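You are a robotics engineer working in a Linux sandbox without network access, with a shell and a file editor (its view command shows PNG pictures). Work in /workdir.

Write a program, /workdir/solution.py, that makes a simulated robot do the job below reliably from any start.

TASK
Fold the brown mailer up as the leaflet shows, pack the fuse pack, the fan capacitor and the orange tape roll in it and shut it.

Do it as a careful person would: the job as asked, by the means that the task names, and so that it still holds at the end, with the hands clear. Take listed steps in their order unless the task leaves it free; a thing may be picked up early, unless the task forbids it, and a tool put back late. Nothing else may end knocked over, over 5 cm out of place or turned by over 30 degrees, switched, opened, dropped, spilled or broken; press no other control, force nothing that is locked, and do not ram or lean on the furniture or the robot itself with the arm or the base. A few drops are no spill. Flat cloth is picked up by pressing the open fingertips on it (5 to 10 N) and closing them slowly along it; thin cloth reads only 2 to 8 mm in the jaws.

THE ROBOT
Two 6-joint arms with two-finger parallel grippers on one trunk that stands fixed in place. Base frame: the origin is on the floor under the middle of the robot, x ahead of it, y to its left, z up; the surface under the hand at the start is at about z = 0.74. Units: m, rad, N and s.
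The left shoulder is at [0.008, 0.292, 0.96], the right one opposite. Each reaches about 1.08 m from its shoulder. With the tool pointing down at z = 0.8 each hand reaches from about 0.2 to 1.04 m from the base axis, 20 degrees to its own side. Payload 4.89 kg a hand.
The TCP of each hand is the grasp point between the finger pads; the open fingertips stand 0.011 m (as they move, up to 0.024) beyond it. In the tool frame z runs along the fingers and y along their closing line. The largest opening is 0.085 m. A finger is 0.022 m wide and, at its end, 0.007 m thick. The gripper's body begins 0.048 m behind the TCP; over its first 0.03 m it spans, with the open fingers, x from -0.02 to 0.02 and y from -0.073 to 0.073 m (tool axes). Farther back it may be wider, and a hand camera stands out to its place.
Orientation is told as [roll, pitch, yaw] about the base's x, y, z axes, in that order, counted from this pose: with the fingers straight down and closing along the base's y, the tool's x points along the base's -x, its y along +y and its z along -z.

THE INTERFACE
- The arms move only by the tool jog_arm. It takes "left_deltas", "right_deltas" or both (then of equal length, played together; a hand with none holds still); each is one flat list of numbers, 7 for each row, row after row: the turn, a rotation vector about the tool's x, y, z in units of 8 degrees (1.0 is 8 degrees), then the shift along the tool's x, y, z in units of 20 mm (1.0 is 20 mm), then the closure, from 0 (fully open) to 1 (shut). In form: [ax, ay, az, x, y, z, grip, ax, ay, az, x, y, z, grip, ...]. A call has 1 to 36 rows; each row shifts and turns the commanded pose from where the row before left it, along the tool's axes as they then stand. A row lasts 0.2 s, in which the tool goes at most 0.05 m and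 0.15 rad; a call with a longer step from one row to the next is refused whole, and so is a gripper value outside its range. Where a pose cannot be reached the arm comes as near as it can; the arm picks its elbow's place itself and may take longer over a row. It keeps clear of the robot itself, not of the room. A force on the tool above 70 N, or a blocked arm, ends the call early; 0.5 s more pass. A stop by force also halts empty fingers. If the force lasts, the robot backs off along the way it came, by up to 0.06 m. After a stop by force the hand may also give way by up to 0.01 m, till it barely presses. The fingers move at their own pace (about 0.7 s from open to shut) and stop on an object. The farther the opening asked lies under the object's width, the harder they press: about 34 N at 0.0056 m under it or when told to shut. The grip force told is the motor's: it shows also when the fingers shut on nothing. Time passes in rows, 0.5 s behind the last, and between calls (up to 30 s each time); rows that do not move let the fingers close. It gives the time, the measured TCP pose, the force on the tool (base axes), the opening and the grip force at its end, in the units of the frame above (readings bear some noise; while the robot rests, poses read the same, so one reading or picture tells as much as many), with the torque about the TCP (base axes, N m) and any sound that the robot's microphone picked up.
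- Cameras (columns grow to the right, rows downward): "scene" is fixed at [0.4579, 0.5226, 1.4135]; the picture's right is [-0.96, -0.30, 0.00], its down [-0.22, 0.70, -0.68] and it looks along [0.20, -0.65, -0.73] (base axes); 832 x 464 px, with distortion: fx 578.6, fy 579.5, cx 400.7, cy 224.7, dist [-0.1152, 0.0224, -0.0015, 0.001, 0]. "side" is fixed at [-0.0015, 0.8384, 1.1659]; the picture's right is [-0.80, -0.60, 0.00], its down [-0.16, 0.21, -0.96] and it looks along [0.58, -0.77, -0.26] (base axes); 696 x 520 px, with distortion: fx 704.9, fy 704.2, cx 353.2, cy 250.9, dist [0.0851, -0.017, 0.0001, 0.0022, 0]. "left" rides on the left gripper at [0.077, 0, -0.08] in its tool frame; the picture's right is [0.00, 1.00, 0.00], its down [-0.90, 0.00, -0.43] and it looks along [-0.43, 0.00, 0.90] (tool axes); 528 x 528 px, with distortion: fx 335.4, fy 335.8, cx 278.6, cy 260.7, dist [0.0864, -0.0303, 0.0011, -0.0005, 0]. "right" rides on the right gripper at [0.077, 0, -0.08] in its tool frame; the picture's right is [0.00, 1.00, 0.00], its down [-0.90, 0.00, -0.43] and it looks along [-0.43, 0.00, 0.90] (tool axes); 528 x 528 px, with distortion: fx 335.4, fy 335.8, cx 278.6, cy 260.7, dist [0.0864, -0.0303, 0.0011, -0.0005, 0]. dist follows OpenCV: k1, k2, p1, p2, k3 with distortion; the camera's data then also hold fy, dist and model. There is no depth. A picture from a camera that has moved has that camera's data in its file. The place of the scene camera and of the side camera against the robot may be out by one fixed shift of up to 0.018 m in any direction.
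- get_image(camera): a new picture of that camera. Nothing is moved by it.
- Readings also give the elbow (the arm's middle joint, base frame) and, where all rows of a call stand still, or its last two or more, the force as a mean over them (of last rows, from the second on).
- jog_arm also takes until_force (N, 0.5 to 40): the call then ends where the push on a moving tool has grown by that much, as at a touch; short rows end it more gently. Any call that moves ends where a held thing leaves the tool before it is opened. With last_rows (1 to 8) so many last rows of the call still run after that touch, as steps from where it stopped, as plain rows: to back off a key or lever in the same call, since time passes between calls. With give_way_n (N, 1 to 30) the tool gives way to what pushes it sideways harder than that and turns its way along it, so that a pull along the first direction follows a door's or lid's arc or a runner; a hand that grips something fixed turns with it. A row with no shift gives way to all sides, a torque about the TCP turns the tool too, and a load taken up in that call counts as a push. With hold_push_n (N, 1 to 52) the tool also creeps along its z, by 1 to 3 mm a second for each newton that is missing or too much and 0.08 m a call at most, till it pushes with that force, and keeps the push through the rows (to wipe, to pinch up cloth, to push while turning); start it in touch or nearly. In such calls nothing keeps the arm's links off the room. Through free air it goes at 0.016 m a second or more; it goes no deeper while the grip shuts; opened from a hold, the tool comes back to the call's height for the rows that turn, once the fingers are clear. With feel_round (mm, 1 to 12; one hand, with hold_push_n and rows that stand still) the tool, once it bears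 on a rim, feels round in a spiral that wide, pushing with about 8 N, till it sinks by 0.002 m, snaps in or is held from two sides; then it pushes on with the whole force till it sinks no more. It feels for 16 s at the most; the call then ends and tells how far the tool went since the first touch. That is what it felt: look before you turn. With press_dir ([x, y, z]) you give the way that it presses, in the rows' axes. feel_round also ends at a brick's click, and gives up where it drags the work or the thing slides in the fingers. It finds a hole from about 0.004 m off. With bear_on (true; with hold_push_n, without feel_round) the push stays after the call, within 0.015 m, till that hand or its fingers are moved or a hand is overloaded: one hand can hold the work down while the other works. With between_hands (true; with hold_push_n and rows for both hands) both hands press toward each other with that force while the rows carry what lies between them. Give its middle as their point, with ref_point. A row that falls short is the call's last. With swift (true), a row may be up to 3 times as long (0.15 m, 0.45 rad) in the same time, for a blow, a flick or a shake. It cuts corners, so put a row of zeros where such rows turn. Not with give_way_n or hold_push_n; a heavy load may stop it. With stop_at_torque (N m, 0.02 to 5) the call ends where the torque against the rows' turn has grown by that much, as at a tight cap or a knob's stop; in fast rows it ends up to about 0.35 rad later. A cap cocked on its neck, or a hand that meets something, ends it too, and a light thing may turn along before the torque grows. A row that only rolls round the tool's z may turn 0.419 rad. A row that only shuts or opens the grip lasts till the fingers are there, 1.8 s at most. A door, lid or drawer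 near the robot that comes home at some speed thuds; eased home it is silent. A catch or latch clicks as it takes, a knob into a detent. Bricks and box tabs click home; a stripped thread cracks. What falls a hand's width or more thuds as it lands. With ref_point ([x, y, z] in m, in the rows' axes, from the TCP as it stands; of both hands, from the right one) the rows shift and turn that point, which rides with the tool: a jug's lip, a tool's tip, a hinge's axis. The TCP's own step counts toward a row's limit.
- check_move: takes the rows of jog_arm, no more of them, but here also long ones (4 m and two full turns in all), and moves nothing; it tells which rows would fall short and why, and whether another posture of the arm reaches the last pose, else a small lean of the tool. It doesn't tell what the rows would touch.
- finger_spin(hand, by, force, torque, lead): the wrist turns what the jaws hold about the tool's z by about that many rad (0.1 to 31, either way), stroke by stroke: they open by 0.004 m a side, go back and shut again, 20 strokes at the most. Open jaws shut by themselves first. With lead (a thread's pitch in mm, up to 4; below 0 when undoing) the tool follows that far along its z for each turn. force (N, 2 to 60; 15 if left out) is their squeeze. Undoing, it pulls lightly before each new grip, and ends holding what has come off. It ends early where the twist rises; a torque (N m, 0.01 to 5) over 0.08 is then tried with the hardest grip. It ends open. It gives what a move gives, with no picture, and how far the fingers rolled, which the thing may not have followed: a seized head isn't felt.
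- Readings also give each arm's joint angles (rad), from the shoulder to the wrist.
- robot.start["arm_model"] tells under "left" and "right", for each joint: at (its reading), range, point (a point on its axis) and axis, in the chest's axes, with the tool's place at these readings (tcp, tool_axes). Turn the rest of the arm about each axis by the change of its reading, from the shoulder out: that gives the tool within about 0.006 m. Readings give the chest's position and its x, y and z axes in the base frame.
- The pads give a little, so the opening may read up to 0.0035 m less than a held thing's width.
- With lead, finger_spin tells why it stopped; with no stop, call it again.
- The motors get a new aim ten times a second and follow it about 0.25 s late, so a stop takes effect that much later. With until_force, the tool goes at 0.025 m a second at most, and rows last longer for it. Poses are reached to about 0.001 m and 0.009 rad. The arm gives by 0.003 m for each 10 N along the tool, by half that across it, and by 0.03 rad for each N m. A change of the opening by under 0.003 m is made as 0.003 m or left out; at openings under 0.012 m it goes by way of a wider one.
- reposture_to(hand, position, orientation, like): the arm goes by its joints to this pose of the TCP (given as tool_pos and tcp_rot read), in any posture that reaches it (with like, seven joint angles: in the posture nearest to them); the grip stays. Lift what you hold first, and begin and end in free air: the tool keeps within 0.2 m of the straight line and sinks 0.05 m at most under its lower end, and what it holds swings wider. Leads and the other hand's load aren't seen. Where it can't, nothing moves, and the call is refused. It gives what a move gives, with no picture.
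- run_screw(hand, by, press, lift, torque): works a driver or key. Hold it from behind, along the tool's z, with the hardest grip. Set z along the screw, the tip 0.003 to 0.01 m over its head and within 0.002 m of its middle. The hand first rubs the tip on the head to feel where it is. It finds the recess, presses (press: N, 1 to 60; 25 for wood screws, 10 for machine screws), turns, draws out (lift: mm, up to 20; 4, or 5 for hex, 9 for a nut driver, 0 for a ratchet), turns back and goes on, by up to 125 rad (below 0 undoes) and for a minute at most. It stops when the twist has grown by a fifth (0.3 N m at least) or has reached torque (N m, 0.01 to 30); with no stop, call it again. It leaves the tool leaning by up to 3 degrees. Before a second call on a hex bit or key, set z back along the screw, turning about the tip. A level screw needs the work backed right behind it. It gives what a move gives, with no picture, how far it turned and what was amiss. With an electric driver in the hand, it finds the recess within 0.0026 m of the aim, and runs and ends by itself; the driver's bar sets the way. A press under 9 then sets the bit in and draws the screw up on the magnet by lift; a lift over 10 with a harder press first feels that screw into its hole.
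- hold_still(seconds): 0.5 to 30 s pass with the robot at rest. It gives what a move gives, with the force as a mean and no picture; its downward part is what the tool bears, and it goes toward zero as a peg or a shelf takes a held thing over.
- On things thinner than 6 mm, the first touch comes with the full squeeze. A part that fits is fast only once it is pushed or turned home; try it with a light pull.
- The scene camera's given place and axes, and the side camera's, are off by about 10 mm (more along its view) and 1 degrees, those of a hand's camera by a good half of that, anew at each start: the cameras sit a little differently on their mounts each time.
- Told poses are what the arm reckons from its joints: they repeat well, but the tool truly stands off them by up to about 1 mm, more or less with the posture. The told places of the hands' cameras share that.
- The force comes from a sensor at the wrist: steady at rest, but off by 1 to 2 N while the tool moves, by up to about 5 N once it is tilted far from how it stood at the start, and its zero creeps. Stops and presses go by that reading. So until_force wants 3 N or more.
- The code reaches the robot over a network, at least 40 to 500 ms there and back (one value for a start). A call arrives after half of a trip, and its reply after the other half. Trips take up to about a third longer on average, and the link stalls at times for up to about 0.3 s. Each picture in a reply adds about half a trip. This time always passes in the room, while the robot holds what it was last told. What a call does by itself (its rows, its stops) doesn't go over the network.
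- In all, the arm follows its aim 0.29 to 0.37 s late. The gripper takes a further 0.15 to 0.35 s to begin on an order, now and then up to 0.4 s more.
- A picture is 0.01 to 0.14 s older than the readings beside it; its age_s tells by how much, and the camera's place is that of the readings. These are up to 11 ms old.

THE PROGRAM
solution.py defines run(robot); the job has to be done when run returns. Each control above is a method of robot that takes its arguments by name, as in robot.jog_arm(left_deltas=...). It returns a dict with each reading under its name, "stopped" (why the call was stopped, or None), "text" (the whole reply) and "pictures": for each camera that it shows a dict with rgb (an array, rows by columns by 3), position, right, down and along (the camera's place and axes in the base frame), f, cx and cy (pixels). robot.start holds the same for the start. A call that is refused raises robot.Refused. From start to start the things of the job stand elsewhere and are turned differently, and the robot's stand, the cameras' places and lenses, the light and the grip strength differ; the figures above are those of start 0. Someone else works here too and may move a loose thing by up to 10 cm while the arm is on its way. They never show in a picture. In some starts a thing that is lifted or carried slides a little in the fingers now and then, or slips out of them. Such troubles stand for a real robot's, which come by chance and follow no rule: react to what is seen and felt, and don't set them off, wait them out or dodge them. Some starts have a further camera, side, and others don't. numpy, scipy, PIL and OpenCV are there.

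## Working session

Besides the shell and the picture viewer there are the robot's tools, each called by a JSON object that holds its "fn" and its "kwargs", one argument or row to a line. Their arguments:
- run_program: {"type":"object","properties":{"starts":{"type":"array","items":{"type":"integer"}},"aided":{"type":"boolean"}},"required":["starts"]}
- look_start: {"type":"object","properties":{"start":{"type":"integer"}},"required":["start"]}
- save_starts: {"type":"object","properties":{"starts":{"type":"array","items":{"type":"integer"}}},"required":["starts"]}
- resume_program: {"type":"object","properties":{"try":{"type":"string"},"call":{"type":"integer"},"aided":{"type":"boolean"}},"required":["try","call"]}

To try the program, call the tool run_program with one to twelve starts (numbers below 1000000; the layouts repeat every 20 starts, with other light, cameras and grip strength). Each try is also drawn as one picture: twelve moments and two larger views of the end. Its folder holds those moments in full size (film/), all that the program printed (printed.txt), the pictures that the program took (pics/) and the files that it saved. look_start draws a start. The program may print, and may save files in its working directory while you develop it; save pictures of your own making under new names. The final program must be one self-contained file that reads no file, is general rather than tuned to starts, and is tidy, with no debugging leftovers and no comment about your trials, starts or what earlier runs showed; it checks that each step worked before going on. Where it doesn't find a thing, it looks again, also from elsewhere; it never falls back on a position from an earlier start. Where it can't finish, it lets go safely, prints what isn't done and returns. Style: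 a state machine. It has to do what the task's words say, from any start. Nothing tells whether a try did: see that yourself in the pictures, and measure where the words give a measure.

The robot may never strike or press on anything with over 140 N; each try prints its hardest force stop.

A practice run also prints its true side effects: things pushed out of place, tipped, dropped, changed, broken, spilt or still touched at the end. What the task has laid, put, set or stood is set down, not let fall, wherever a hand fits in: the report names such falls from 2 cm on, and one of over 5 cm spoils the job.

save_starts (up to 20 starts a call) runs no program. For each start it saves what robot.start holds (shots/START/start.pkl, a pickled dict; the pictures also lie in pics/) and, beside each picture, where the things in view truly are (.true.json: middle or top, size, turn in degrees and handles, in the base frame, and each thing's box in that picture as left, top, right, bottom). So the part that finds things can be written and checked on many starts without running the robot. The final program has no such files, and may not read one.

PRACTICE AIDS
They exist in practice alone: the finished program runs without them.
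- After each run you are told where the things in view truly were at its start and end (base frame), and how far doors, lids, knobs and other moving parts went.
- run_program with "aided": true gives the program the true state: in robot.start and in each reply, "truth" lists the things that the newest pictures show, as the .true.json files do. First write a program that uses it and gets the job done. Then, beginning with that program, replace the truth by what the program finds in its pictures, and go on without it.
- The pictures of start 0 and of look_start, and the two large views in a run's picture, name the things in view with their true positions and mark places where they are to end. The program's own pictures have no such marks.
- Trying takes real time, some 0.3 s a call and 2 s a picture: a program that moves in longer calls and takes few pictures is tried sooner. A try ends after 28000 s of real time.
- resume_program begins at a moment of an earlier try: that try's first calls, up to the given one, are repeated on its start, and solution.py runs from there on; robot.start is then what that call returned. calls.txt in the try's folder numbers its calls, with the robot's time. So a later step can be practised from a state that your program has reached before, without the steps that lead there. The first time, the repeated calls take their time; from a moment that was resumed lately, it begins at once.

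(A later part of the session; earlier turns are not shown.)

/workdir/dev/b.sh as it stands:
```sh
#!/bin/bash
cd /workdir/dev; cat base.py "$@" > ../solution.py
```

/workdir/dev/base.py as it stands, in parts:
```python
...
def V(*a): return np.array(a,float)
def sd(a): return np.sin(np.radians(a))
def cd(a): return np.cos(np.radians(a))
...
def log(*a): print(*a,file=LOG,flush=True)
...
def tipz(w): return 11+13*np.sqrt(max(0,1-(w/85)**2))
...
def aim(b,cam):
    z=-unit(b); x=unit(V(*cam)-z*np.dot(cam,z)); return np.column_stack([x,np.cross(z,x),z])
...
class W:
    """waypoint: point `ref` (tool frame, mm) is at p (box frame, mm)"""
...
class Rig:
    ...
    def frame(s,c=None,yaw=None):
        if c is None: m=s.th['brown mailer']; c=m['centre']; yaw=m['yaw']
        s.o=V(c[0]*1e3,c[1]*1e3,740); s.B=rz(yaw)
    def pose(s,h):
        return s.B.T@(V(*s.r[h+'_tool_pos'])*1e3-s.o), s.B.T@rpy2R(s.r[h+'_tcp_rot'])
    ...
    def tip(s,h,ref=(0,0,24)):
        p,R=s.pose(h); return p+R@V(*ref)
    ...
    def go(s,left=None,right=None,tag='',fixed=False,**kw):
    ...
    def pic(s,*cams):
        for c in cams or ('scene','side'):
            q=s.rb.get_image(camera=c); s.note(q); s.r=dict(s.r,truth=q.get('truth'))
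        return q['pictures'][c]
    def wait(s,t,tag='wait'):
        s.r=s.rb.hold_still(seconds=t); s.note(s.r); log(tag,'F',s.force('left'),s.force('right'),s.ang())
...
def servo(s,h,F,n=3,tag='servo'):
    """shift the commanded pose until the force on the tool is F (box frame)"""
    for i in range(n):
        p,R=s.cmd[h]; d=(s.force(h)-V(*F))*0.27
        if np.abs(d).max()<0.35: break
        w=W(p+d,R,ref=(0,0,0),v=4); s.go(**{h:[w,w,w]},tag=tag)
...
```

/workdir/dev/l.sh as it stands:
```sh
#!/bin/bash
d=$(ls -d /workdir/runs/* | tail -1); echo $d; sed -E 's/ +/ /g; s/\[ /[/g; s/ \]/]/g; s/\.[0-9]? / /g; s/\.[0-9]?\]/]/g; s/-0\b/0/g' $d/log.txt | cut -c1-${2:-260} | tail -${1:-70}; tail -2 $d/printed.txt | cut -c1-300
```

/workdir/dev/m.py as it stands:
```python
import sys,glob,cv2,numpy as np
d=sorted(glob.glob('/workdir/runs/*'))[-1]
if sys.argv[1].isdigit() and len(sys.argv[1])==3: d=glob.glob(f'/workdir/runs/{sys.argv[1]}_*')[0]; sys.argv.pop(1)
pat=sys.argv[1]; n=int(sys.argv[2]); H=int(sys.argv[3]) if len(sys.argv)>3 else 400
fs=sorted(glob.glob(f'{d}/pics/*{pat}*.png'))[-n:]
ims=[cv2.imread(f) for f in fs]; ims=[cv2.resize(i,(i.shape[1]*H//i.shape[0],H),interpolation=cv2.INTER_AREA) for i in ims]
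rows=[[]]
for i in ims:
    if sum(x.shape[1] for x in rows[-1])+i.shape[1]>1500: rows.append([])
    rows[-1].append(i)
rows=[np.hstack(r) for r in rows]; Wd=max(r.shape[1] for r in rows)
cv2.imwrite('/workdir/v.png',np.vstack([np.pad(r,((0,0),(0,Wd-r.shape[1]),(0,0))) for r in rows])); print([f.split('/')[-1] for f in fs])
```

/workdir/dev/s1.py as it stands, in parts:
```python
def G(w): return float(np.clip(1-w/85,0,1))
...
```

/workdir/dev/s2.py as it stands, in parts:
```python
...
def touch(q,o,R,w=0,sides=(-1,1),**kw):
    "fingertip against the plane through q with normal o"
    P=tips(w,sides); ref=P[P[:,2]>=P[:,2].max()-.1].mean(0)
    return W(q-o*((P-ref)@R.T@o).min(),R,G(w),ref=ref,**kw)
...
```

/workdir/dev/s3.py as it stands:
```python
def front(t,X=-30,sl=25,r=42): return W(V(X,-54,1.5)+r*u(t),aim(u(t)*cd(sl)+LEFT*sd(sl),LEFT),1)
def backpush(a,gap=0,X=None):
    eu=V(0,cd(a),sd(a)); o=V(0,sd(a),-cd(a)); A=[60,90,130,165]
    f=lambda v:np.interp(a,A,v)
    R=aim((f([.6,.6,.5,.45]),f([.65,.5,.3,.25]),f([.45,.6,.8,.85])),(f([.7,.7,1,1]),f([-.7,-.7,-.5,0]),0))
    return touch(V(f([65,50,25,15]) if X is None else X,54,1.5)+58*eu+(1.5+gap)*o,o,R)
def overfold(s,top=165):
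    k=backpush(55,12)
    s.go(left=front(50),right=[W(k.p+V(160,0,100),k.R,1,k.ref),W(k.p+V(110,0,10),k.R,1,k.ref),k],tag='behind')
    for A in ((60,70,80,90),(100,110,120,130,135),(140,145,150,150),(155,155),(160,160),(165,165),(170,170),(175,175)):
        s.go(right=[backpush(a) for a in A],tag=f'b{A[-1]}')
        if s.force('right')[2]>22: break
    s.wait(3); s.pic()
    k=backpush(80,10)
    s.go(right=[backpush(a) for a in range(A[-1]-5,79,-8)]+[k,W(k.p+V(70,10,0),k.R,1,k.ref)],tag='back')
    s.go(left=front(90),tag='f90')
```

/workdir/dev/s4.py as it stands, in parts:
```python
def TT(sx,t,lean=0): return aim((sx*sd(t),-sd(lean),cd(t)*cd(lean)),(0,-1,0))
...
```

View /workdir/v.png

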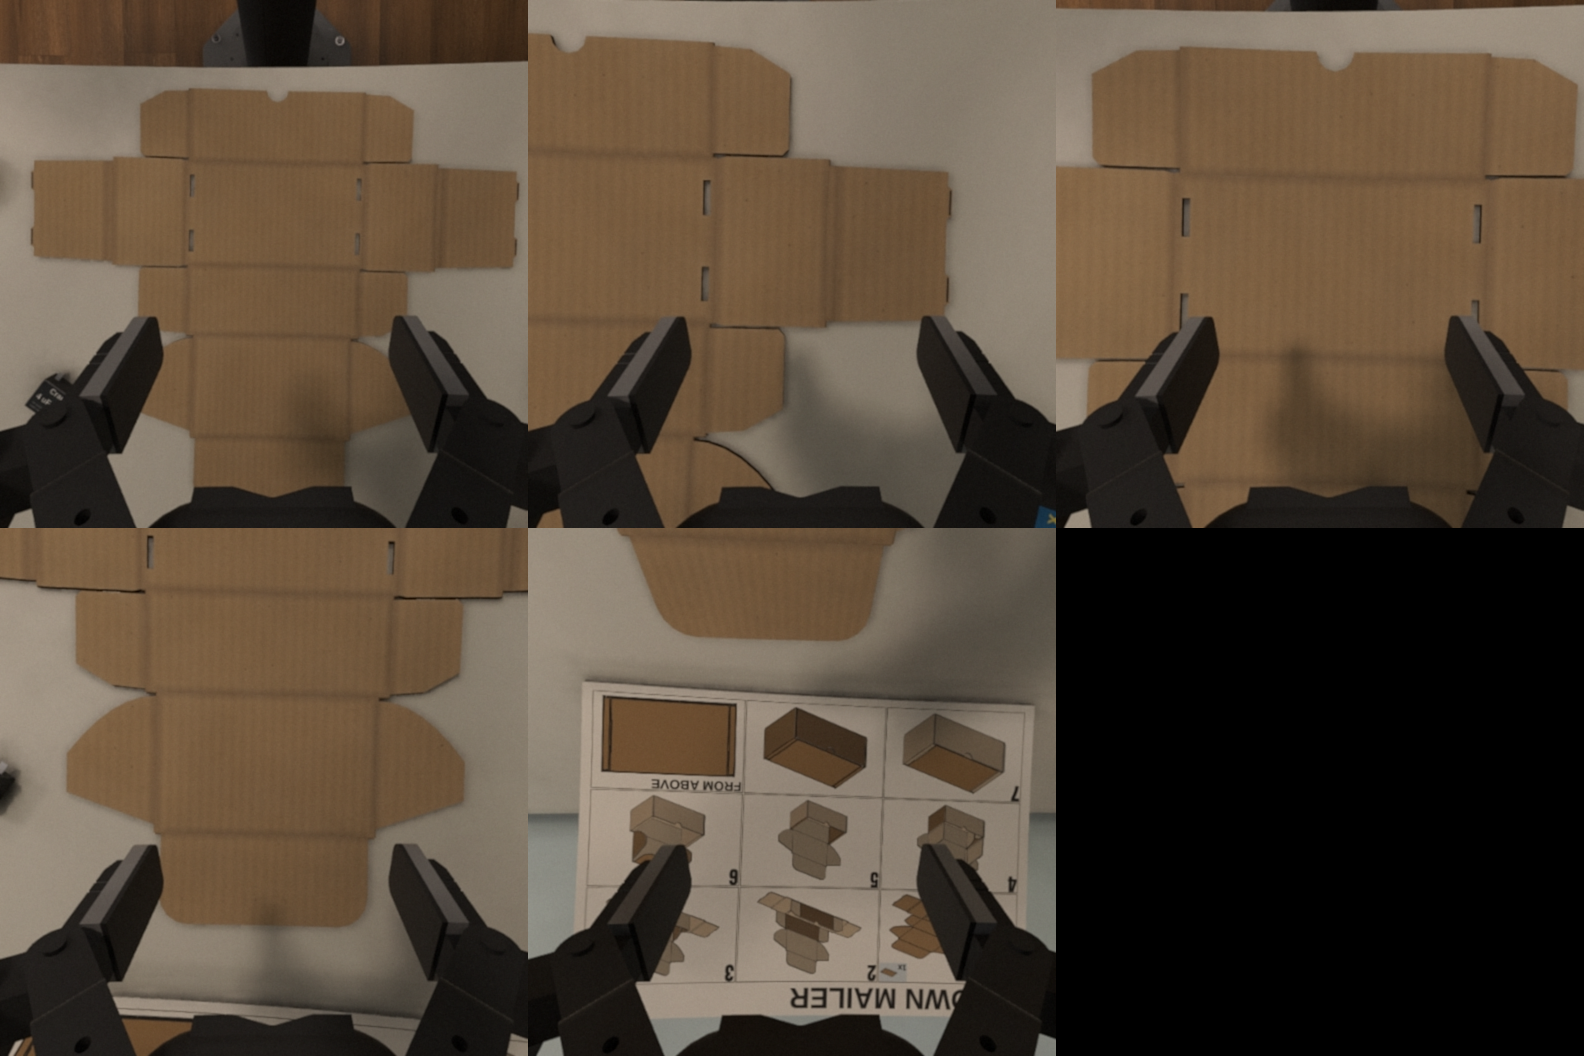

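```bash
cd /workdir/dev; cat > s5.py <<'E'
LH=V(0,55,74.5)
def wing(s,h,sx,a=84,top=170):
    ex=V(sx,0,0); eu=V(0,cd(a),sd(a)); en=V(0,-sd(a),cd(a)); H=LH+ex*82
    def at(e,gap=0):
        o=sd(e)*ex-cd(e)*en; b=V(0.76*sx,np.interp(e,[0,30,170],[0.15,0,-0.3]),0.6)
        return touch(H+52*eu+44*(cd(e)*ex+sd(e)*en)+(1.5+gap)*o,o,aim(b,(0,-1,0)))
    e0=-25
    k=at(e0,10); k0=W(k.p+V(sx*70,0,20),k.R,1,k.ref)
    s.go(**{h:[k0,k]})
    for es in (list(range(e0,46,14)),(60,75,90),(105,120,135,150),(160,top,top,top)): s.go(**{h:[at(e) for e in es]},tag=f'wing{es[-1]}')
    s.wait(2)
    k=at(60,8); s.go(**{h:[at(e) for e in (150,135,120,105,90,75)]+[k,W(k.p+V(sx*80,0,20),k.R,1,k.ref)]},tag='back')
def astride(s,h,sx,Y=-32,lean=30):
    R=TT(sx,0,lean)
    s.go(**{h:[W((sx*150,Y-40,130),R,G(30)),W((sx*89.5,Y-30,100),R,G(30)),W((sx*89.5,Y,45),R,G(30))]},tag='astride')
    s.go(**{h:[W((sx*89.5,Y,45),R,1)]*5},tag='hold'); log(s.r[h+'_width'],s.r[h+'_grasp_force'])
def letgo(s,h,to):
    p,Q=s.pose(h); s.go(**{h:[W(p,Q,G(28),(0,0,0))]*4+[W(p-Q[:,2]*55,Q,G(28),(0,0,0)),to]},tag='off')
def pinwall(s,h,sx,F=20):
    R=aim((sx*sd(25),0,cd(25)),(sx,0,0)); w=60; ref=(-3,0,tipz(w))
    s.go(**{h:[W((sx*110,0,100),R,G(w),ref),W((sx*94.5,0,80),R,G(w),ref),W((sx*94.5,0,73),R,G(w),ref,v=3)]},tag='pin')
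    servo(s,h,(0,0,F),2)
def lidpush(a,gap=0):
    eu=V(0,cd(a),sd(a)); o=V(0,sd(a),-cd(a)); A=[70,90,130,180]
    f=lambda v:np.interp(a,A,v)
    R=aim((f([.6,.6,.5,.35]),f([.6,.5,.3,0]),f([.5,.6,.8,.9])),(1,f([-1,-1,-.5,0]),0))
    return touch(LH+V(f([45,40,20,10]),0,0)+82*eu+(1.5+gap)*o,o,R)
def knee(phi,T,a,b,gap=0,X=0,**kw):
    "inner tip edges of the two fingers on the lid, a before the tuck crease, and on the tuck, b beyond it"
    d1=V(0,-cd(phi),sd(phi)); n1=V(0,sd(phi),cd(phi)); d2=V(0,-cd(T-phi),-sd(T-phi)); n2=V(0,-sd(T-phi),cd(T-phi))
    K=LH+104.5*d1+V(X,0,0); p1=K-a*d1+(1.5+gap)*n1; p2=K+b*d2+1.5*n2
    e=p1-p2; w=np.linalg.norm(e); bk=V(0,-e[2],e[1])/w
    return W((p1+p2)/2,aim(bk,(1,0,0)),G(w),(0,0,tipz(w)),**kw)
def shut(s):
    k=lidpush(72,12)
    s.go(right=[W((230,60,190),k.R,1,k.ref),W(k.p+V(110,10,10),k.R,1,k.ref),k],tag='behind')
    for A in ((80,90,100),(110,120),(130,140,150),(160,170,178,178)): s.go(right=[lidpush(a) for a in A],tag=f'lid{A[-1]}')
    s.pic()
    s.go(right=[knee(3,3,22,50,0,0)],tag='open')
    for P in (((4,25,22,52,3),(5,45,22,54,3)),((7,62,22,55,4),(11,75,22,55,4)),((17,86,22,53,4),(25,95,22,50,4)),((33,103,22,47,4),(42,110,22,45,4)),((43,116,22,42,3),),((36,116,24,35,0),(28,113,26,25,0))):
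        s.go(right=[knee(*p,v=6) for p in P],tag=f'{P[-1]}')
    s.pic()
E
cat > e14.py <<'E'
def run(robot):
    s=Rig(robot); s.frame([0.58,0.0],-92); s.pic(); s.g['right']=1
    s.go(left=W((-200,0,170),TT(-1,50),1))
    wing(s,'left',-1); astride(s,'left',-1)
    letgo(s,'right',W((200,0,170),TT(1,50),1)); s.pic()
    wing(s,'right',1); s.pic()
    letgo(s,'left',W((-150,-40,150),aim((-sd(25),0,cd(25)),(-1,0,0)),G(60)))
    pinwall(s,'left',-1); s.pic()
    shut(s)
E
./b.sh s1.py s2.py s3.py s4.py s5.py e14.py; tail -3 ../runs/032_start3/calls.txt
```

```text
162 290.1 s jog_arm
163 290.4 s get_image
164 290.8 s get_image
```

{"fn": "resume_program", "kwargs": {
  "try": "032_start3",
  "call": 162,
  "aided": true
}}

```text
start 3: the program ran to its end; ended at 381 s after 48 calls; force stops 0; side effects: none; picture: runs/033_start3/film.png
truly, at the start (base frame, m): brown mailer middle [0.502, -0.002, 0.741], turned -92.0 degrees; fuse pack middle [0.675, 0.303, 0.749], turned -14.0 degrees; brown mailer inside top [0.506, -0.002, 0.743], turned -92.0 degrees; fan capacitor middle [0.686, -0.216, 0.749], turned 53.0 degrees; orange tape roll middle [0.462, -0.308, 0.749], turned -75.0 degrees; brown mailer left lid wing middle [0.684, 0.102, 0.741], turned to 0.0 degrees (shut 90.0, open 0.0); brown mailer left back ear middle [0.594, 0.109, 0.741], turned to 0.0 degrees (shut 90.0, open 0.0); brown mailer left inner wall middle [0.508, 0.207, 0.741], turned to 0.0 degrees (shut 90.0, open 0.0); brown mailer left wall top middle [0.507, 0.168, 0.741], turned to 0.0 degrees (shut 90.0, open 0.0); brown mailer left outer wall middle [0.506, 0.128, 0.741], turned to -0.0 degrees (shut 90.0, open 0.0); brown mailer lid middle [0.682, -0.007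, 0.741], turned to -0.0 degrees (shut 90.0, open 0.0); brown mailer tuck flap middle [0.767, -0.01, 0.741], turned to -0.0 degrees (shut 90.0, open 0.0); brown mailer back wall middle [0.593, -0.005, 0.741], turned to -0.0 degrees (shut 90.0, open 0.0); mailer leaflet middle [0.956, 0.023, 0.873], turned -94.0 degrees; brown mailer left front ear middle [0.416, 0.114, 0.741], turned to -0.0 degrees (shut 90.0, open 0.0); brown mailer right inner wall middle [0.496, -0.211, 0.741], turned to 0.0 degrees (shut 90.0, open 0.0)
truly, at the end (base frame, m): brown mailer middle [0.389, 0.101, 0.741], turned -166.0 degrees; fuse pack middle [0.675, 0.303, 0.749], turned -14.0 degrees; fan capacitor middle [0.686, -0.216, 0.749], turned 53.0 degrees; orange tape roll middle [0.462, -0.308, 0.749], turned -75.0 degrees; brown mailer left wall top middle [0.476, 0.123, 0.814], turned to 93.4 degrees (shut 90.0, open 0.0); brown mailer left back ear middle [0.483, 0.094, 0.776], turned to 90.0 degrees (shut 90.0, open 0.0); brown mailer left lid wing middle [0.473, 0.098, 0.865], turned to 92.8 degrees (shut 90.0, open 0.0); brown mailer left outer wall middle [0.479, 0.123, 0.778], turned to 89.7 degrees (shut 90.0, open 0.0); brown mailer left inner wall middle [0.472, 0.122, 0.778], turned to 86.1 degrees (shut 90.0, open 0.0); brown mailer left front ear middle [0.469, 0.151, 0.776], turned to 90.0 degrees (shut 90.0, open 0.0); brown mailer lid middle [0.401, 0.052, 0.867], turned to 1.8 degrees (shut 90.0, open 0.0); brown mailer back wall middle [0.402, 0.049, 0.778], turned to 91.0 degrees (shut 90.0, open 0.0); brown mailer tuck flap middle [0.4, 0.056, 0.952], turned to 0.6 degrees (shut 90.0, open 0.0); brown mailer front wall middle [0.376, 0.153, 0.778], turned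 to 90.5 degrees (shut 90.0, open 0.0); brown mailer right lid wing middle [0.306, 0.054, 0.865], turned to 68.5 degrees (shut 90.0, open 0.0); brown mailer right back ear middle [0.308, 0.05, 0.776], turned to 89.5 degrees (shut 90.0, open 0.0)
truly, parts that move: brown mailer left lid wing turns from 90 (shut) to 0 (open) degrees: 0 at the start, -0.2 to 163.7 on the way, 92.8 at the end; brown mailer left back ear turns from 90 (shut) to 0 (open) degrees: 0 at the start, -13.6 to 170 on the way, 90 at the end; brown mailer left inner wall turns from 90 (shut) to 0 (open) degrees: 0 at the start, 0 to 109 on the way, 86.1 at the end; brown mailer left wall top turns from 90 (shut) to 0 (open) degrees: 0 at the start, 0 to 99.1 on the way, 93.4 at the end; brown mailer left outer wall turns from 90 (shut) to 0 (open) degrees: -0 at the start, -0 to 90.5 on the way, 89.7 at the end; brown mailer lid turns from 90 (shut) to 0 (open) degrees: -0 at the start, -9.8 to 3.7 on the way, 1.8 at the end; brown mailer tuck flap turns from 90 (shut) to 0 (open) degrees: -0 at the start, -0.9 to 0.6 on the way, 0.6 at the end; brown mailer back wall turns from 90 (shut) to 0 (open) degrees: -0 at the start, -0 to 91.1 on the way, 91 at the end
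```

```bash
cd /workdir; dev/l.sh 60 300 | sed -E 's/ [lr](fe|be|o|t|i)[0-9]+//g'; python3 dev/m.py s 6 300
```

```text
/workdir/runs/033_start3
wing45 l: [-121 37 128] e[0 0 0] F [0 4 -1] [1 -1 0] F90 B91 lw30 |[-1 -2 3] -91 t1 
wing90 l: [-89 15 131] e[0 -1 0] F [-1 3 -1] [2 0 -1] F90 B91 lw87 |[-1 -1 3] -91 t1 
wing150 l: [-48 30 129] e[0 0 0] F [0 1 0] [1 1 -1] F90 L-8 lw148 |[-1 0 3] -92 t1 
wing170 l: [-40 42 128] e[0 0 0] F [0 0 -1] [1 1 -1] F90 L-10 lw164 |[-1 1 2] -92 t0 
wait F [0 0 -1] [1 1 -1] F90 L-10 lw164 |[-1 1 2] -92 t0
back l: [-200 31 148] e[0 0 0] F [1 1 -1] [0 0 0] F90 B89 L-8 lw93 |[-1 0 2] -92 t0 
astride l: [-86 -33 49] e[3 -1 4] F [6 -4 11] [-3 2 -2] F91 lw93 |[-2 3 2] -94 t0 
hold l: [-86 -32 50] e[3 0 5] F [6 -4 12] [-4 3 -2] F91 lw93 |[-2 4 2] -94 t0 
0.04 5.5
off r: [201 0 170] e[1 0 0] F [2 -3 13] [0 1 0] F91 B89 L-8 lw93 |[-2 5 1] -94 t0 
wing45 r: [121 37 129] e[0 0 0] F [1 -3 13] [0 2 0] F91 lw93 rw32 |[-2 4 2] -95 t0 
wing90 r: [89 16 131] e[0 0 0] F [2 -3 12] [1 2 0] F91 L-2 lw93 rw84 |[-2 4 2] -95 t0 
wing150 r: [49 29 129] e[0 -1 0] F [0 0 6] [1 1 0] F91 L-5 lw93 rw122 |[-10 16 2] -88 t0 
wing170 r: [40 43 128] e[0 0 0] F [0 0 5] [1 1 0] F91 L-6 lw93 rw121 |[-14 25 2] -82 t0 
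wait F [0 0 4] [1 1 0] F91 L-6 lw93 rw121 |[-15 24 2] -82 t0
back r: [199 32 149] e[0 0 0] F [0 0 4] [0 1 0] F91 B90 L-6 lw93 rw69 |[-14 25 1] -82 t0 
off l: [-89 -54 85] e[60 -14 -64] F [0 0 -1] [0 1 0] F91 B90 L-6 lw93 rw69 |[-14 26 1] -82 t0 stopped in row 7 (left hand): the held thing left the tool; the commanded pose is now the measured one
off+ l: [-150 -40 150] e[0 0 0] F [0 0 0] [0 1 0] L-6 lw93 rw69 |[-14 26 1] -82 t0 
pin l: [-94 1 77] e[0 1 4] F [0 1 8] [0 1 0] F91 B90 L-6 lw97 rw69 |[-10 27 2] -83 t0 
servo l: [-105 2 93] e[0 2 6] F [0 4 12] [0 1 0] F91 B90 L-6 lw97 rw69 |[-10 27 2] -83 t0 
servo l: [-105 4 91] e[0 3 6] F [0 4 14] [0 1 0] F91 B90 L-6 lw96 rw69 |[-10 27 2] -83 t0 
behind r: [43 103 144] e[-1 -1 0] F [-1 4 13] [0 0 1] F91 B91 L-3 lw97 rw69 |[-10 26 2] -82 t0 
lid100 r: [36 51 157] e[1 0 0] F [0 1 1] [0 0 1] F91 B91 L3 lw93 rw69 |[5 -3 2] -99 t0 stopped in row 3 (left hand): the held thing left the tool; the commanded pose is now the measured one
lid100+ r: [34 51 157] e[0 0 0] F [0 1 2] [0 0 1] F91 B91 L2 lw93 rw69 |[5 -3 2] -99 t1 
lid120 r: [25 21 149] e[0 0 0] F [0 1 1] [0 0 1] F91 B91 L4 lw93 rw69 |[11 -27 4] -112 t2 
lid150 r: [15 -13 121] e[0 0 0] F [0 0 0] [0 0 1] F90 B91 L3 lw93 rw69 |[5 -67 5] -126 t4 
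lid178 r: [9 -26 81] e[0 0 0] F [0 1 0] [0 0 0] F90 B91 L3 lw93 rw69 |[0 -83 13] -131 t12 
open r: [0 -63 80] e[0 0 0] F [0 1 0] [0 0 0] F90 B91 L3 lw93 rw69 |[-49 -146 6] -150 t5 
(5, 45, 22, 54, 3) r: [0 -59 68] e[0 0 0] F [0 1 0] [0 0 0] B91 L3 lw93 rw68 |[-78 -173 3] -147 t2 
(11, 75, 22, 55, 4) r: [0 -49 71] e[0 0 0] F [0 1 0] [0 0 -2] F90 B91 L3 lw93 rw68 |[-93 -194 1] -166 t0 
(25, 95, 22, 50, 4) r: [0 -38 93] e[0 0 0] F [0 1 0] [0 0 -2] F90 B91 L2 lw93 rw68 |[-94 -194 1] -166 t0 
(42, 110, 22, 45, 4) r: [0 -22 118] e[0 0 0] F [0 1 0] [0 0 -1] F90 B91 L2 lw93 rw68 |[-94 -194 1] -166 t0 
(43, 116, 22, 42, 3) r: [0 -19 119] e[0 0 0] F [0 1 0] [0 0 -1] F90 B91 L2 lw93 rw68 |[-94 -194 1] -166 t0 
(28, 113, 26, 25, 0) r: [0 -27 106] e[0 0 0] F [0 1 0] [0 1 0] F90 B91 L2 lw93 rw68 |[-94 -194 1] -166 t0 
['236_scene.png', '237_side.png', '244_scene.png', '245_side.png', '253_scene.png', '254_side.png']
```

```bash
cd /workdir/dev; python3 - <<'E'
s=open('s5.py').read()
s=s.replace("def astride(s,h,sx,Y=-32,lean=30):","def astride(s,h,sx,Y=-16,lean=25):").replace("W((sx*150,Y-40,130),R,G(30)),W((sx*89.5,Y-30,100),R,G(30)),W((sx*89.5,Y,45),R,G(30))","W((sx*150,Y-40,130),R,G(30)),W((sx*89.5,Y-23,100),R,G(30)),W((sx*89.5,Y,50),R,G(30))").replace("W((sx*89.5,Y,45),R,1)","W((sx*89.5,Y,50),R,1)")
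open('s5.py','w').write(s)
s=open('e14.py').read()
s=s.replace("    s.go(left=W((-200,0,170),TT(-1,50),1))\n    wing(s,'left',-1); ","    ")
open('e14.py','w').write(s)
E
./b.sh s1.py s2.py s3.py s4.py s5.py e14.py; sed -n 163,178p ../runs/033_start3/calls.txt
```

```text
163 290.3 s get_image
164 290.7 s get_image
165 293.3 s jog_arm
166 295.8 s jog_arm
167 297.9 s jog_arm
168 299.4 s jog_arm
169 301.0 s jog_arm
170 302.7 s jog_arm
171 305.4 s hold_still
172 308.5 s jog_arm
173 312.3 s jog_arm
174 319.0 s jog_arm
175 324.1 s jog_arm
176 324.3 s get_image
177 324.7 s get_image
178 327.3 s jog_arm
```

{"fn": "resume_program", "kwargs": {
  "try": "033_start3",
  "call": 172,
  "aided": true
}}

```text
start 3: the program ran to its end; ended at 375 s after 39 calls; force stops 0; side effects: pk box flap is still touched; pk box left side is still touched; pk box left roll is still touched; picture: runs/034_start3/film.png
truly, at the start (base frame, m): brown mailer middle [0.502, -0.002, 0.741], turned -92.0 degrees; fuse pack middle [0.675, 0.303, 0.749], turned -14.0 degrees; brown mailer inside top [0.506, -0.002, 0.743], turned -92.0 degrees; fan capacitor middle [0.686, -0.216, 0.749], turned 53.0 degrees; orange tape roll middle [0.462, -0.308, 0.749], turned -75.0 degrees; brown mailer left lid wing middle [0.684, 0.102, 0.741], turned to 0.0 degrees (shut 90.0, open 0.0); brown mailer left back ear middle [0.594, 0.109, 0.741], turned to 0.0 degrees (shut 90.0, open 0.0); brown mailer left inner wall middle [0.508, 0.207, 0.741], turned to 0.0 degrees (shut 90.0, open 0.0); brown mailer left wall top middle [0.507, 0.168, 0.741], turned to 0.0 degrees (shut 90.0, open 0.0); brown mailer left outer wall middle [0.506, 0.128, 0.741], turned to -0.0 degrees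 (shut 90.0, open 0.0); brown mailer lid middle [0.682, -0.007, 0.741], turned to -0.0 degrees (shut 90.0, open 0.0); brown mailer tuck flap middle [0.767, -0.01, 0.741], turned to -0.0 degrees (shut 90.0, open 0.0); brown mailer back wall middle [0.593, -0.005, 0.741], turned to -0.0 degrees (shut 90.0, open 0.0); mailer leaflet middle [0.956, 0.023, 0.873], turned -94.0 degrees; brown mailer left front ear middle [0.416, 0.114, 0.741], turned to -0.0 degrees (shut 90.0, open 0.0); brown mailer right inner wall middle [0.496, -0.211, 0.741], turned to 0.0 degrees (shut 90.0, open 0.0)
truly, at the end (base frame, m): brown mailer middle [0.592, -0.003, 0.741], turned -86.0 degrees; fuse pack middle [0.675, 0.303, 0.749], turned -14.0 degrees; brown mailer inside top [0.596, -0.003, 0.743], turned -86.0 degrees; fan capacitor middle [0.686, -0.216, 0.749], turned 53.0 degrees; orange tape roll middle [0.462, -0.308, 0.749], turned -75.0 degrees; brown mailer left wall top middle [0.586, 0.087, 0.814], turned to 92.8 degrees (shut 90.0, open 0.0); brown mailer left lid wing middle [0.583, 0.077, 0.799], turned to 93.0 degrees (shut 90.0, open 0.0); brown mailer tuck flap middle [0.511, -0.008, 0.829], turned to 24.9 degrees (shut 90.0, open 0.0); brown mailer left outer wall middle [0.586, 0.09, 0.778], turned to 89.7 degrees (shut 90.0, open 0.0); brown mailer left inner wall middle [0.587, 0.083, 0.778], turned to 86.6 degrees (shut 90.0, open 0.0); brown mailer left front ear middle [0.557, 0.085, 0.776], turned to 89.5 degrees (shut 90.0, open 0.0); brown mailer lid middle [0.594, -0.003, 0.826], turned to 77.0 degrees (shut 90.0, open 0.0); brown mailer front wall middle [0.539, -0.006, 0.778], turned to 90.7 degrees (shut 90.0, open 0.0); brown mailer right lid wing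 middle [0.594, -0.083, 0.799], turned to 93.8 degrees (shut 90.0, open 0.0); brown mailer right wall top middle [0.598, -0.093, 0.815], turned to 86.4 degrees (shut 90.0, open 0.0); brown mailer back wall middle [0.645, 0.001, 0.778], turned to 90.8 degrees (shut 90.0, open 0.0)
truly, parts that move: brown mailer left lid wing turns from 90 (shut) to 0 (open) degrees: 0 at the start, -0.2 to 163.7 on the way, 93 at the end; brown mailer left back ear turns from 90 (shut) to 0 (open) degrees: 0 at the start, 0 to 0 on the way, 0 at the end; brown mailer left inner wall turns from 90 (shut) to 0 (open) degrees: 0 at the start, 0 to 86.6 on the way, 86.6 at the end; brown mailer left wall top turns from 90 (shut) to 0 (open) degrees: 0 at the start, 0 to 93.9 on the way, 92.8 at the end; brown mailer left outer wall turns from 90 (shut) to 0 (open) degrees: -0 at the start, -0 to 90.3 on the way, 89.7 at the end; brown mailer lid turns from 90 (shut) to 0 (open) degrees: -0 at the start, -9.9 to 87.9 on the way, 77 at the end; brown mailer tuck flap turns from 90 (shut) to 0 (open) degrees: -0 at the start, -0.9 to 52.1 on the way, 24.9 at the end; brown mailer back wall turns from 90 (shut) to 0 (open) degrees: -0 at the start, -0 to 91.1 on the way, 90.8 at the end
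```

```bash
cd /workdir; dev/l.sh 60 300 | sed -E 's/ [lr](fe|be|o|t|i)[0-9]+//g'; python3 dev/m.py s 6 300
```

```text
/workdir/runs/034_start3
astride l: [-88 -16 49] e[1 0 0] F [0 0 0] [0 0 0] F90 lw93 |[-1 0 2] -92 t0 
hold l: [-90 -15 50] e[0 0 0] F [-1 0 0] [2 0 0] F90 lw93 |[0 0 2] -92 t0 
0.0096 22.9
off r: [200 0 170] e[0 0 0] F [0 0 0] [0 1 0] F90 B89 L-8 lw93 |[0 -1 2] -92 t0 
wing45 r: [122 37 129] e[0 0 0] F [-1 -1 -1] [1 3 0] F90 B91 lw93 rw28 |[0 -3 3] -93 t1 
wing90 r: [89 17 131] e[0 0 0] F [-1 0 0] [1 2 0] F90 L-1 lw93 rw86 |[0 -2 4] -93 t1 
wing150 r: [48 30 129] e[0 0 0] F [-1 0 0] [1 0 0] F90 L-8 lw93 rw148 |[0 -1 3] -92 t1 
wing170 r: [40 43 128] e[0 0 0] F [0 0 0] [0 0 0] F90 L-10 lw93 rw165 |[0 -1 2] -92 t0 
wait F [0 0 0] [0 0 0] F90 L-10 lw93 rw165 |[0 -1 2] -92 t0
back r: [199 31 149] e[0 0 0] F [0 0 -1] [0 1 0] F90 B89 L-8 lw93 rw94 |[0 -2 2] -92 t0 
off l: [-149 -40 150] e[0 0 0] F [0 1 0] [0 1 0] L-8 lw93 rw94 |[0 -2 1] -92 t0 
pin l: [-94 0 73] e[0 0 0] F [0 0 0] [0 1 0] F90 B89 L-8 lw93 rw94 |[0 -2 1] -92 t0 
servo l: [-105 0 89] e[0 0 4] F [0 -1 11] [0 1 0] F90 B89 L-8 lw93 rw94 |[0 -2 1] -92 t0 
servo l: [-105 0 89] e[0 0 7] F [0 0 15] [0 1 0] F90 B89 L-8 lw93 rw94 |[0 -2 2] -92 t0 
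behind r: [44 104 144] e[0 0 0] F [0 0 15] [0 0 1] F90 B89 L-8 lw93 rw94 |[0 -2 2] -92 t0 
lid100 r: [35 51 157] e[0 0 0] F [-1 0 15] [0 2 1] F90 B91 L6 lw93 rw94 |[0 -2 2] -92 t0 
lid120 r: [25 22 150] e[0 1 0] F [-1 0 15] [1 3 1] F90 B91 L26 lw93 rw94 |[0 -2 2] -93 t0 
lid150 r: [16 -12 121] e[0 0 0] F [0 0 15] [0 2 2] F90 L57 lw93 rw94 |[0 -2 1] -93 t0 
lid178 r: [10 -26 83] e[0 0 1] F [0 0 15] [0 1 2] F90 L86 lw93 rw94 |[0 -2 1] -93 t0 
open r: [0 -63 81] e[0 0 0] F [0 0 15] [0 0 1] F90 L85 T2 lw93 rw94 |[0 -2 2] -93 t0 
(5, 45, 22, 54, 3) r: [0 -60 69] e[0 0 1] F [0 0 15] [0 -1 3] F91 L87 T34 lw93 rw94 |[0 -2 1] -93 t0 
(11, 75, 22, 55, 4) r: [0 -50 71] e[0 -1 0] F [0 2 13] [2 -4 0] F91 L86 T52 lw93 rw94 |[1 3 2] -91 t0 
(25, 95, 22, 50, 4) r: [0 -41 89] e[0 -3 -3] F [0 0 2] [0 0 0] F91 L88 T32 lw93 rw94 |[3 11 1] -87 t0 stopped in row 5 (left hand): the held thing left the tool; the commanded pose is now the measured one
(25, 95, 22, 50, 4)+ r: [0 -38 92] e[0 0 0] F [0 1 1] [0 -1 -1] F91 L87 T30 lw93 rw94 |[3 12 1] -87 t0 
(42, 110, 22, 45, 4) r: [0 -21 117] e[0 0 0] F [0 1 2] [0 0 -1] F91 B90 L76 T26 lw93 rw94 |[3 12 1] -86 t0 
(43, 116, 22, 42, 3) r: [0 -19 119] e[0 0 0] F [0 1 1] [0 0 -1] F91 B90 L75 T25 lw93 rw94 |[3 12 1] -86 t0 
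(28, 113, 26, 25, 0) r: [0 -27 105] e[0 0 0] F [0 1 2] [0 0 0] F91 B91 L77 T25 lw93 rw94 |[3 12 1] -86 t0 
['239_scene.png', '240_side.png', '246_scene.png', '247_side.png', '256_scene.png', '257_side.png']
```

View /workdir/v.png

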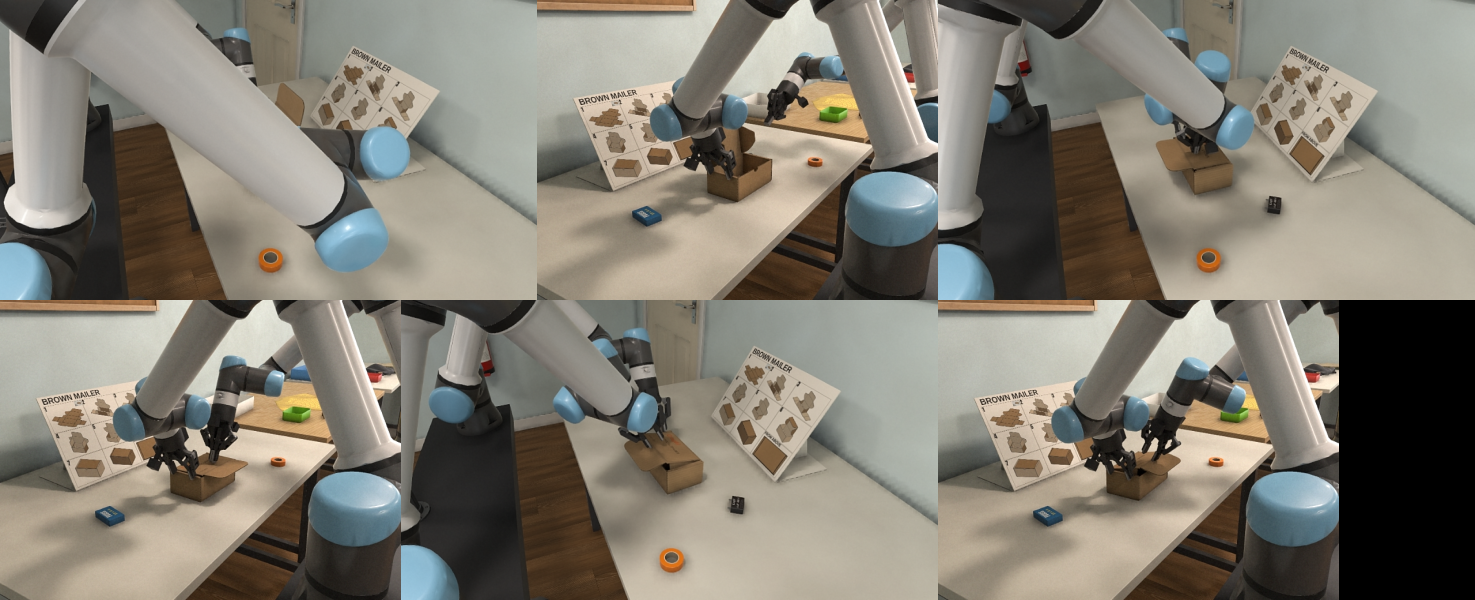

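```bash
cd /workdir/dev; cat > e15.py <<'E'
def run(robot):
    s=Rig(robot); s.frame([0.58,0.0],-92); s.pic()
    p,R=s.pose('right'); 
    for dz in (15,30,50,90): s.go(right=W(p+V(0,0,dz),R,ref=(0,0,0)),tag='up')
    s.wait(10); s.pic(); s.wait(20)
E
./b.sh s1.py s2.py s3.py s4.py s5.py e15.py; tail -3 ../runs/034_start3/calls.txt
```

```text
209 374.7 s jog_arm
210 374.9 s get_image
211 375.2 s get_image
```

{"fn": "resume_program", "kwargs": {
  "try": "034_start3",
  "call": 209,
  "aided": true
}}

```text
start 3: the program ran to its end; ended at 412 s after 10 calls; force stops 0; side effects: pk box left side is still touched; pk box left roll is still touched; picture: runs/035_start3/film.png
truly, at the start (base frame, m): brown mailer middle [0.502, -0.002, 0.741], turned -92.0 degrees; fuse pack middle [0.675, 0.303, 0.749], turned -14.0 degrees; brown mailer inside top [0.506, -0.002, 0.743], turned -92.0 degrees; fan capacitor middle [0.686, -0.216, 0.749], turned 53.0 degrees; orange tape roll middle [0.462, -0.308, 0.749], turned -75.0 degrees; brown mailer left lid wing middle [0.684, 0.102, 0.741], turned to 0.0 degrees (shut 90.0, open 0.0); brown mailer left back ear middle [0.594, 0.109, 0.741], turned to 0.0 degrees (shut 90.0, open 0.0); brown mailer left inner wall middle [0.508, 0.207, 0.741], turned to 0.0 degrees (shut 90.0, open 0.0); brown mailer left wall top middle [0.507, 0.168, 0.741], turned to 0.0 degrees (shut 90.0, open 0.0); brown mailer left outer wall middle [0.506, 0.128, 0.741], turned to -0.0 degrees (shut 90.0, open 0.0); brown mailer lid middle [0.682, -0.007, 0.741], turned to -0.0 degrees (shut 90.0, open 0.0); brown mailer tuck flap middle [0.767, -0.01, 0.741], turned to -0.0 degrees (shut 90.0, open 0.0);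 brown mailer back wall middle [0.593, -0.005, 0.741], turned to -0.0 degrees (shut 90.0, open 0.0); mailer leaflet middle [0.956, 0.023, 0.873], turned -94.0 degrees; brown mailer left front ear middle [0.416, 0.114, 0.741], turned to -0.0 degrees (shut 90.0, open 0.0); brown mailer right inner wall middle [0.496, -0.211, 0.741], turned to 0.0 degrees (shut 90.0, open 0.0)
truly, at the end (base frame, m): brown mailer middle [0.592, -0.003, 0.741], turned -86.0 degrees; fuse pack middle [0.675, 0.303, 0.749], turned -14.0 degrees; brown mailer inside top [0.596, -0.003, 0.743], turned -86.0 degrees; fan capacitor middle [0.686, -0.216, 0.749], turned 53.0 degrees; orange tape roll middle [0.462, -0.308, 0.749], turned -75.0 degrees; brown mailer left wall top middle [0.586, 0.087, 0.814], turned to 92.8 degrees (shut 90.0, open 0.0); brown mailer left lid wing middle [0.582, 0.077, 0.822], turned to 93.0 degrees (shut 90.0, open 0.0); brown mailer left outer wall middle [0.586, 0.09, 0.778], turned to 89.6 degrees (shut 90.0, open 0.0); brown mailer left inner wall middle [0.586, 0.083, 0.778], turned to 86.6 degrees (shut 90.0, open 0.0); brown mailer tuck flap middle [0.527, -0.007, 0.881], turned to 24.8 degrees (shut 90.0, open 0.0); brown mailer lid middle [0.602, -0.002, 0.845], turned to 54.1 degrees (shut 90.0, open 0.0); brown mailer back wall middle [0.645, 0.0, 0.778], turned to 90.8 degrees (shut 90.0, open 0.0); brown mailer front wall middle [0.538, -0.006, 0.778], turned to 90.6 degrees (shut 90.0, open 0.0); brown mailer right lid wing middle [0.592, -0.083, 0.822], turned to 93.8 degrees (shut 90.0, open 0.0); brown mailer right wall top middle [0.598, -0.093, 0.815], turned to 86.4 degrees (shut 90.0, open 0.0); brown mailer right inner wall middle [0.598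, -0.089, 0.779], turned to 93.0 degrees (shut 90.0, open 0.0)
truly, parts that move: brown mailer left lid wing turns from 90 (shut) to 0 (open) degrees: 0 at the start, 0 to 93.2 on the way, 93 at the end; brown mailer left back ear turns from 90 (shut) to 0 (open) degrees: 0 at the start, 0 to 0 on the way, 0 at the end; brown mailer left inner wall turns from 90 (shut) to 0 (open) degrees: 0 at the start, 0 to 86.6 on the way, 86.6 at the end; brown mailer left wall top turns from 90 (shut) to 0 (open) degrees: 0 at the start, 0 to 93.9 on the way, 92.8 at the end; brown mailer left outer wall turns from 90 (shut) to 0 (open) degrees: -0 at the start, -0 to 90.3 on the way, 89.6 at the end; brown mailer lid turns from 90 (shut) to 0 (open) degrees: -0 at the start, -9.9 to 87.9 on the way, 54.1 at the end; brown mailer tuck flap turns from 90 (shut) to 0 (open) degrees: -0 at the start, -0.9 to 52.1 on the way, 24.8 at the end; brown mailer back wall turns from 90 (shut) to 0 (open) degrees: -0 at the start, -0 to 91.1 on the way, 90.8 at the end
```

```bash
cd /workdir; dev/l.sh 60 300 | sed -E 's/ [lr](fe|be|o|t|i)[0-9]+//g'
```

```text
/workdir/runs/035_start3
up r: [0 -37 141] e[0 0 0] F [0 1 1] [0 0 -1] F91 B91 L69 T25 lw93 rw94 |[3 12 1] -86 t0 
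up r: [0 -37 156] e[0 0 0] F [0 1 1] [0 0 -1] F91 B91 L61 T25 lw93 rw94 |[3 12 1] -86 t0 
up r: [0 -37 175] e[0 0 0] F [0 1 1] [0 0 -1] F91 B91 L54 T25 lw93 rw94 |[3 12 1] -86 t0 
up r: [0 -37 215] e[0 0 0] F [0 1 1] [0 1 0] F91 B91 L54 T25 lw93 rw94 |[3 12 1] -86 t0 
wait F [0 0 1] [0 0 0] F91 B91 L54 T25 lw93 rw94 |[3 12 1] -86 t0
wait F [0 1 2] [0 1 -1] F91 B91 L54 T25 lw93 rw94 |[3 12 1] -86 t0
```

```bash
cd /workdir/dev; cat > s6.py <<'E'
def tuck(s,top=95,lean=60):
    def at(a,T,w=3,t=30):
        d=V(0,cd(a+T),sd(a+T)); K=LH+104.5*V(0,cd(a),sd(a))
        return W(K+t*d+V(15,0,0),aim(d*cd(25)+V(sd(25),0,0),(1,0,0)),1 if w<4 else G(w))
    s.go(right=[at(82,0,70,100),at(82,0,70,30)],tag='over')
    s.go(right=[at(82,0)]*5,tag='pinch')
    f=lambda T:np.interp(T,[0,top],[82,90+lean-top])
    for Ts in np.array_split(np.linspace(0,top,13)[1:],3): s.go(right=[at(f(T),T) for T in Ts],tag=f'T{Ts[-1]}')
    s.wait(2); s.pic()
    e=top*0.55
    s.go(right=[at(a,T) for a,T in np.linspace((f(top),top),(88,e),6)[1:]],tag='ret')
    s.go(right=[at(88,e,40)]*3+[at(88,e,40,95)],tag='out')
def pin1(s,h,sx,F=25):
    R=TT(sx,45); w=30; k=1 if R[:,1]@V(sx,0,0)<0 else -1; ref=(0,k*w/2,tipz(w))
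    s.go(**{h:[W((sx*110,0,100),R,G(w),ref),W((sx*91.5,0,81),R,G(w),ref),W((sx*91.5,0,72),R,G(w),ref,v=3)]},tag='pin')
    servo(s,h,(0,0,F),2)
def shut2(s,T0=50):
    k=lidpush(68,12)
    s.go(right=[W((200,60,260),k.R,1,k.ref),W(k.p+V(110,10,30),k.R,1,k.ref),k],tag='behind')
    for A in ((80,90,100),(110,120),(130,136,136)): s.go(right=[lidpush(a) for a in A],tag=f'lid{A[-1]}')
    p=s.tip('right'); s.go(right=W(p+V(0,20,50),s.pose('right')[1]),tag='rel'); s.pic()
    k=knee(65,30,30,45); k0=W(k.p+V(0,10,30),k.R,k.g,k.ref)
    s.go(right=[k0,k],tag='open')
    for P in (((55,40,30,45),(45,50,30,45)),((45,65,30,45),(45,80,30,45)),((45,92,30,45),(45,104,30,45)),((45,116,30,45),),((37,116,30,44),(30,114,30,42))):
        s.go(right=[knee(*p,v=6) for p in P],tag=f'{P[-1]}')
    s.pic()
    def f1(phi,lean,w=50,a=25,dz=0):
        d1=V(0,-cd(phi),sd(phi)); n1=V(0,sd(phi),cd(phi)); R=aim((0,-sd(lean),cd(lean)),(1,0,0)); k=1 if R[1,1]>0 else -1
        return W(LH+(104.5-a)*d1+(1.5+dz)*n1,R,G(w),(0,k*w/2,tipz(w)),v=6)
    for P in (((28,30,60,30),(22,15,60,30)),((15,5),(8,0)),((3,0),(0,0)),((-2,0),(-2,0))): s.go(right=[f1(*p) for p in P],tag=f'{P[-1]}')
    s.wait(5)
    s.go(right=f1(0,0,dz=60),tag='up'); s.wait(5)
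E
cat > e16.py <<'E'
def run(robot):
    s=Rig(robot); s.frame([0.58,0.0],-92); s.pic(); s.g['left']=1
    s.go(right=W((150,60,280),aim((sd(25),0,cd(25)),(1,0,0)),G(70)))
    tuck(s)
    letgo(s,'left',W((-150,-20,150),TT(-1,45),G(30)))
    pin1(s,'left',-1); s.pic()
    shut2(s)
    p=s.tip('left'); s.go(left=W(p+V(-80,0,80),s.pose('left')[1]),right=W((200,0,200),TT(1,0))); s.pic(); s.wait(20)
E
./b.sh s1.py s2.py s3.py s4.py s5.py s6.py e16.py; sed -n 173,190p ../runs/034_start3/calls.txt
```

```text
173 308.7 s get_image
174 309.0 s get_image
175 312.8 s jog_arm
176 314.7 s jog_arm
177 319.2 s jog_arm
178 319.4 s get_image
179 319.8 s get_image
180 322.3 s jog_arm
181 324.4 s jog_arm
182 325.9 s jog_arm
183 327.6 s jog_arm
184 329.2 s jog_arm
185 332.0 s hold_still
186 335.0 s jog_arm
187 335.2 s get_image
188 335.6 s get_image
189 340.8 s jog_arm
190 343.5 s jog_arm
```

{"fn": "resume_program", "kwargs": {
  "try": "034_start3",
  "call": 186,
  "aided": true
}}

```text
start 3: the program ran to its end; ended at 443 s after 45 calls; force stops 0; side effects: none; picture: runs/036_start3/film.png
truly, at the start (base frame, m): brown mailer middle [0.502, -0.002, 0.741], turned -92.0 degrees; fuse pack middle [0.675, 0.303, 0.749], turned -14.0 degrees; brown mailer inside top [0.506, -0.002, 0.743], turned -92.0 degrees; fan capacitor middle [0.686, -0.216, 0.749], turned 53.0 degrees; orange tape roll middle [0.462, -0.308, 0.749], turned -75.0 degrees; brown mailer left lid wing middle [0.684, 0.102, 0.741], turned to 0.0 degrees (shut 90.0, open 0.0); brown mailer left back ear middle [0.594, 0.109, 0.741], turned to 0.0 degrees (shut 90.0, open 0.0); brown mailer left inner wall middle [0.508, 0.207, 0.741], turned to 0.0 degrees (shut 90.0, open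 0.0); brown mailer left wall top middle [0.507, 0.168, 0.741], turned to 0.0 degrees (shut 90.0, open 0.0); brown mailer left outer wall middle [0.506, 0.128, 0.741], turned to -0.0 degrees (shut 90.0, open 0.0); brown mailer lid middle [0.682, -0.007, 0.741], turned to -0.0 degrees (shut 90.0, open 0.0); brown mailer tuck flap middle [0.767, -0.01, 0.741], turned to -0.0 degrees (shut 90.0, open 0.0); brown mailer back wall middle [0.593, -0.005, 0.741], turned to -0.0 degrees (shut 90.0, open 0.0); mailer leaflet middle [0.956, 0.023, 0.873], turned -94.0 degrees; brown mailer left front ear middle [0.416, 0.114, 0.741], turned to -0.0 degrees (shut 90.0, open 0.0); brown mailer right inner wall middle [0.496, -0.211, 0.741], turned to 0.0 degrees (shut 90.0, open 0.0)
truly, at the end (base frame, m): brown mailer middle [0.579, 0.007, 0.741], turned -91.0 degrees; fuse pack middle [0.675, 0.303, 0.749], turned -14.0 degrees; brown mailer inside top [0.583, 0.007, 0.743], turned -91.0 degrees; fan capacitor middle [0.686, -0.216, 0.749], turned 53.0 degrees; orange tape roll middle [0.462, -0.308, 0.749], turned -75.0 degrees; brown mailer left wall top middle [0.581, 0.097, 0.814], turned to 92.9 degrees (shut 90.0, open 0.0); brown mailer left outer wall middle [0.581, 0.1, 0.778], turned to 89.7 degrees (shut 90.0, open 0.0); brown mailer left lid wing middle [0.583, 0.087, 0.787], turned to 93.0 degrees (shut 90.0, open 0.0); brown mailer left inner wall middle [0.581, 0.093, 0.778], turned to 86.6 degrees (shut 90.0, open 0.0); brown mailer right wall top middle [0.577, -0.083, 0.815], turned to 86.4 degrees (shut 90.0, open 0.0); brown mailer lid middle [0.58, 0.007, 0.814], turned to 90.0 degrees (shut 90.0, open 0.0); brown mailer right outer wall middle [0.577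, -0.087, 0.778], turned to 89.6 degrees (shut 90.0, open 0.0); brown mailer right lid wing middle [0.579, -0.073, 0.787], turned to 93.8 degrees (shut 90.0, open 0.0); brown mailer right inner wall middle [0.577, -0.08, 0.779], turned to 93.0 degrees (shut 90.0, open 0.0); brown mailer right front ear middle [0.547, -0.083, 0.777], turned to 89.5 degrees (shut 90.0, open 0.0); brown mailer right back ear middle [0.607, -0.084, 0.776], turned to 89.5 degrees (shut 90.0, open 0.0)
truly, parts that move: brown mailer left lid wing turns from 90 (shut) to 0 (open) degrees: 0 at the start, 0 to 93.2 on the way, 93 at the end; brown mailer left back ear turns from 90 (shut) to 0 (open) degrees: 0 at the start, 0 to 89.9 on the way, 89.9 at the end; brown mailer left inner wall turns from 90 (shut) to 0 (open) degrees: 0 at the start, 0 to 86.6 on the way, 86.6 at the end; brown mailer left wall top turns from 90 (shut) to 0 (open) degrees: 0 at the start, 0 to 93.9 on the way, 92.9 at the end; brown mailer left outer wall turns from 90 (shut) to 0 (open) degrees: -0 at the start, -0 to 90.3 on the way, 89.7 at the end; brown mailer lid turns from 90 (shut) to 0 (open) degrees: -0 at the start, -26.3 to 90 on the way, 90 at the end; brown mailer tuck flap turns from 90 (shut) to 0 (open) degrees: -0 at the start, -0.9 to 117.2 on the way, 89.7 at the end; brown mailer back wall turns from 90 (shut) to 0 (open) degrees: -0 at the start, -0 to 91.1 on the way, 90.9 at the end
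```

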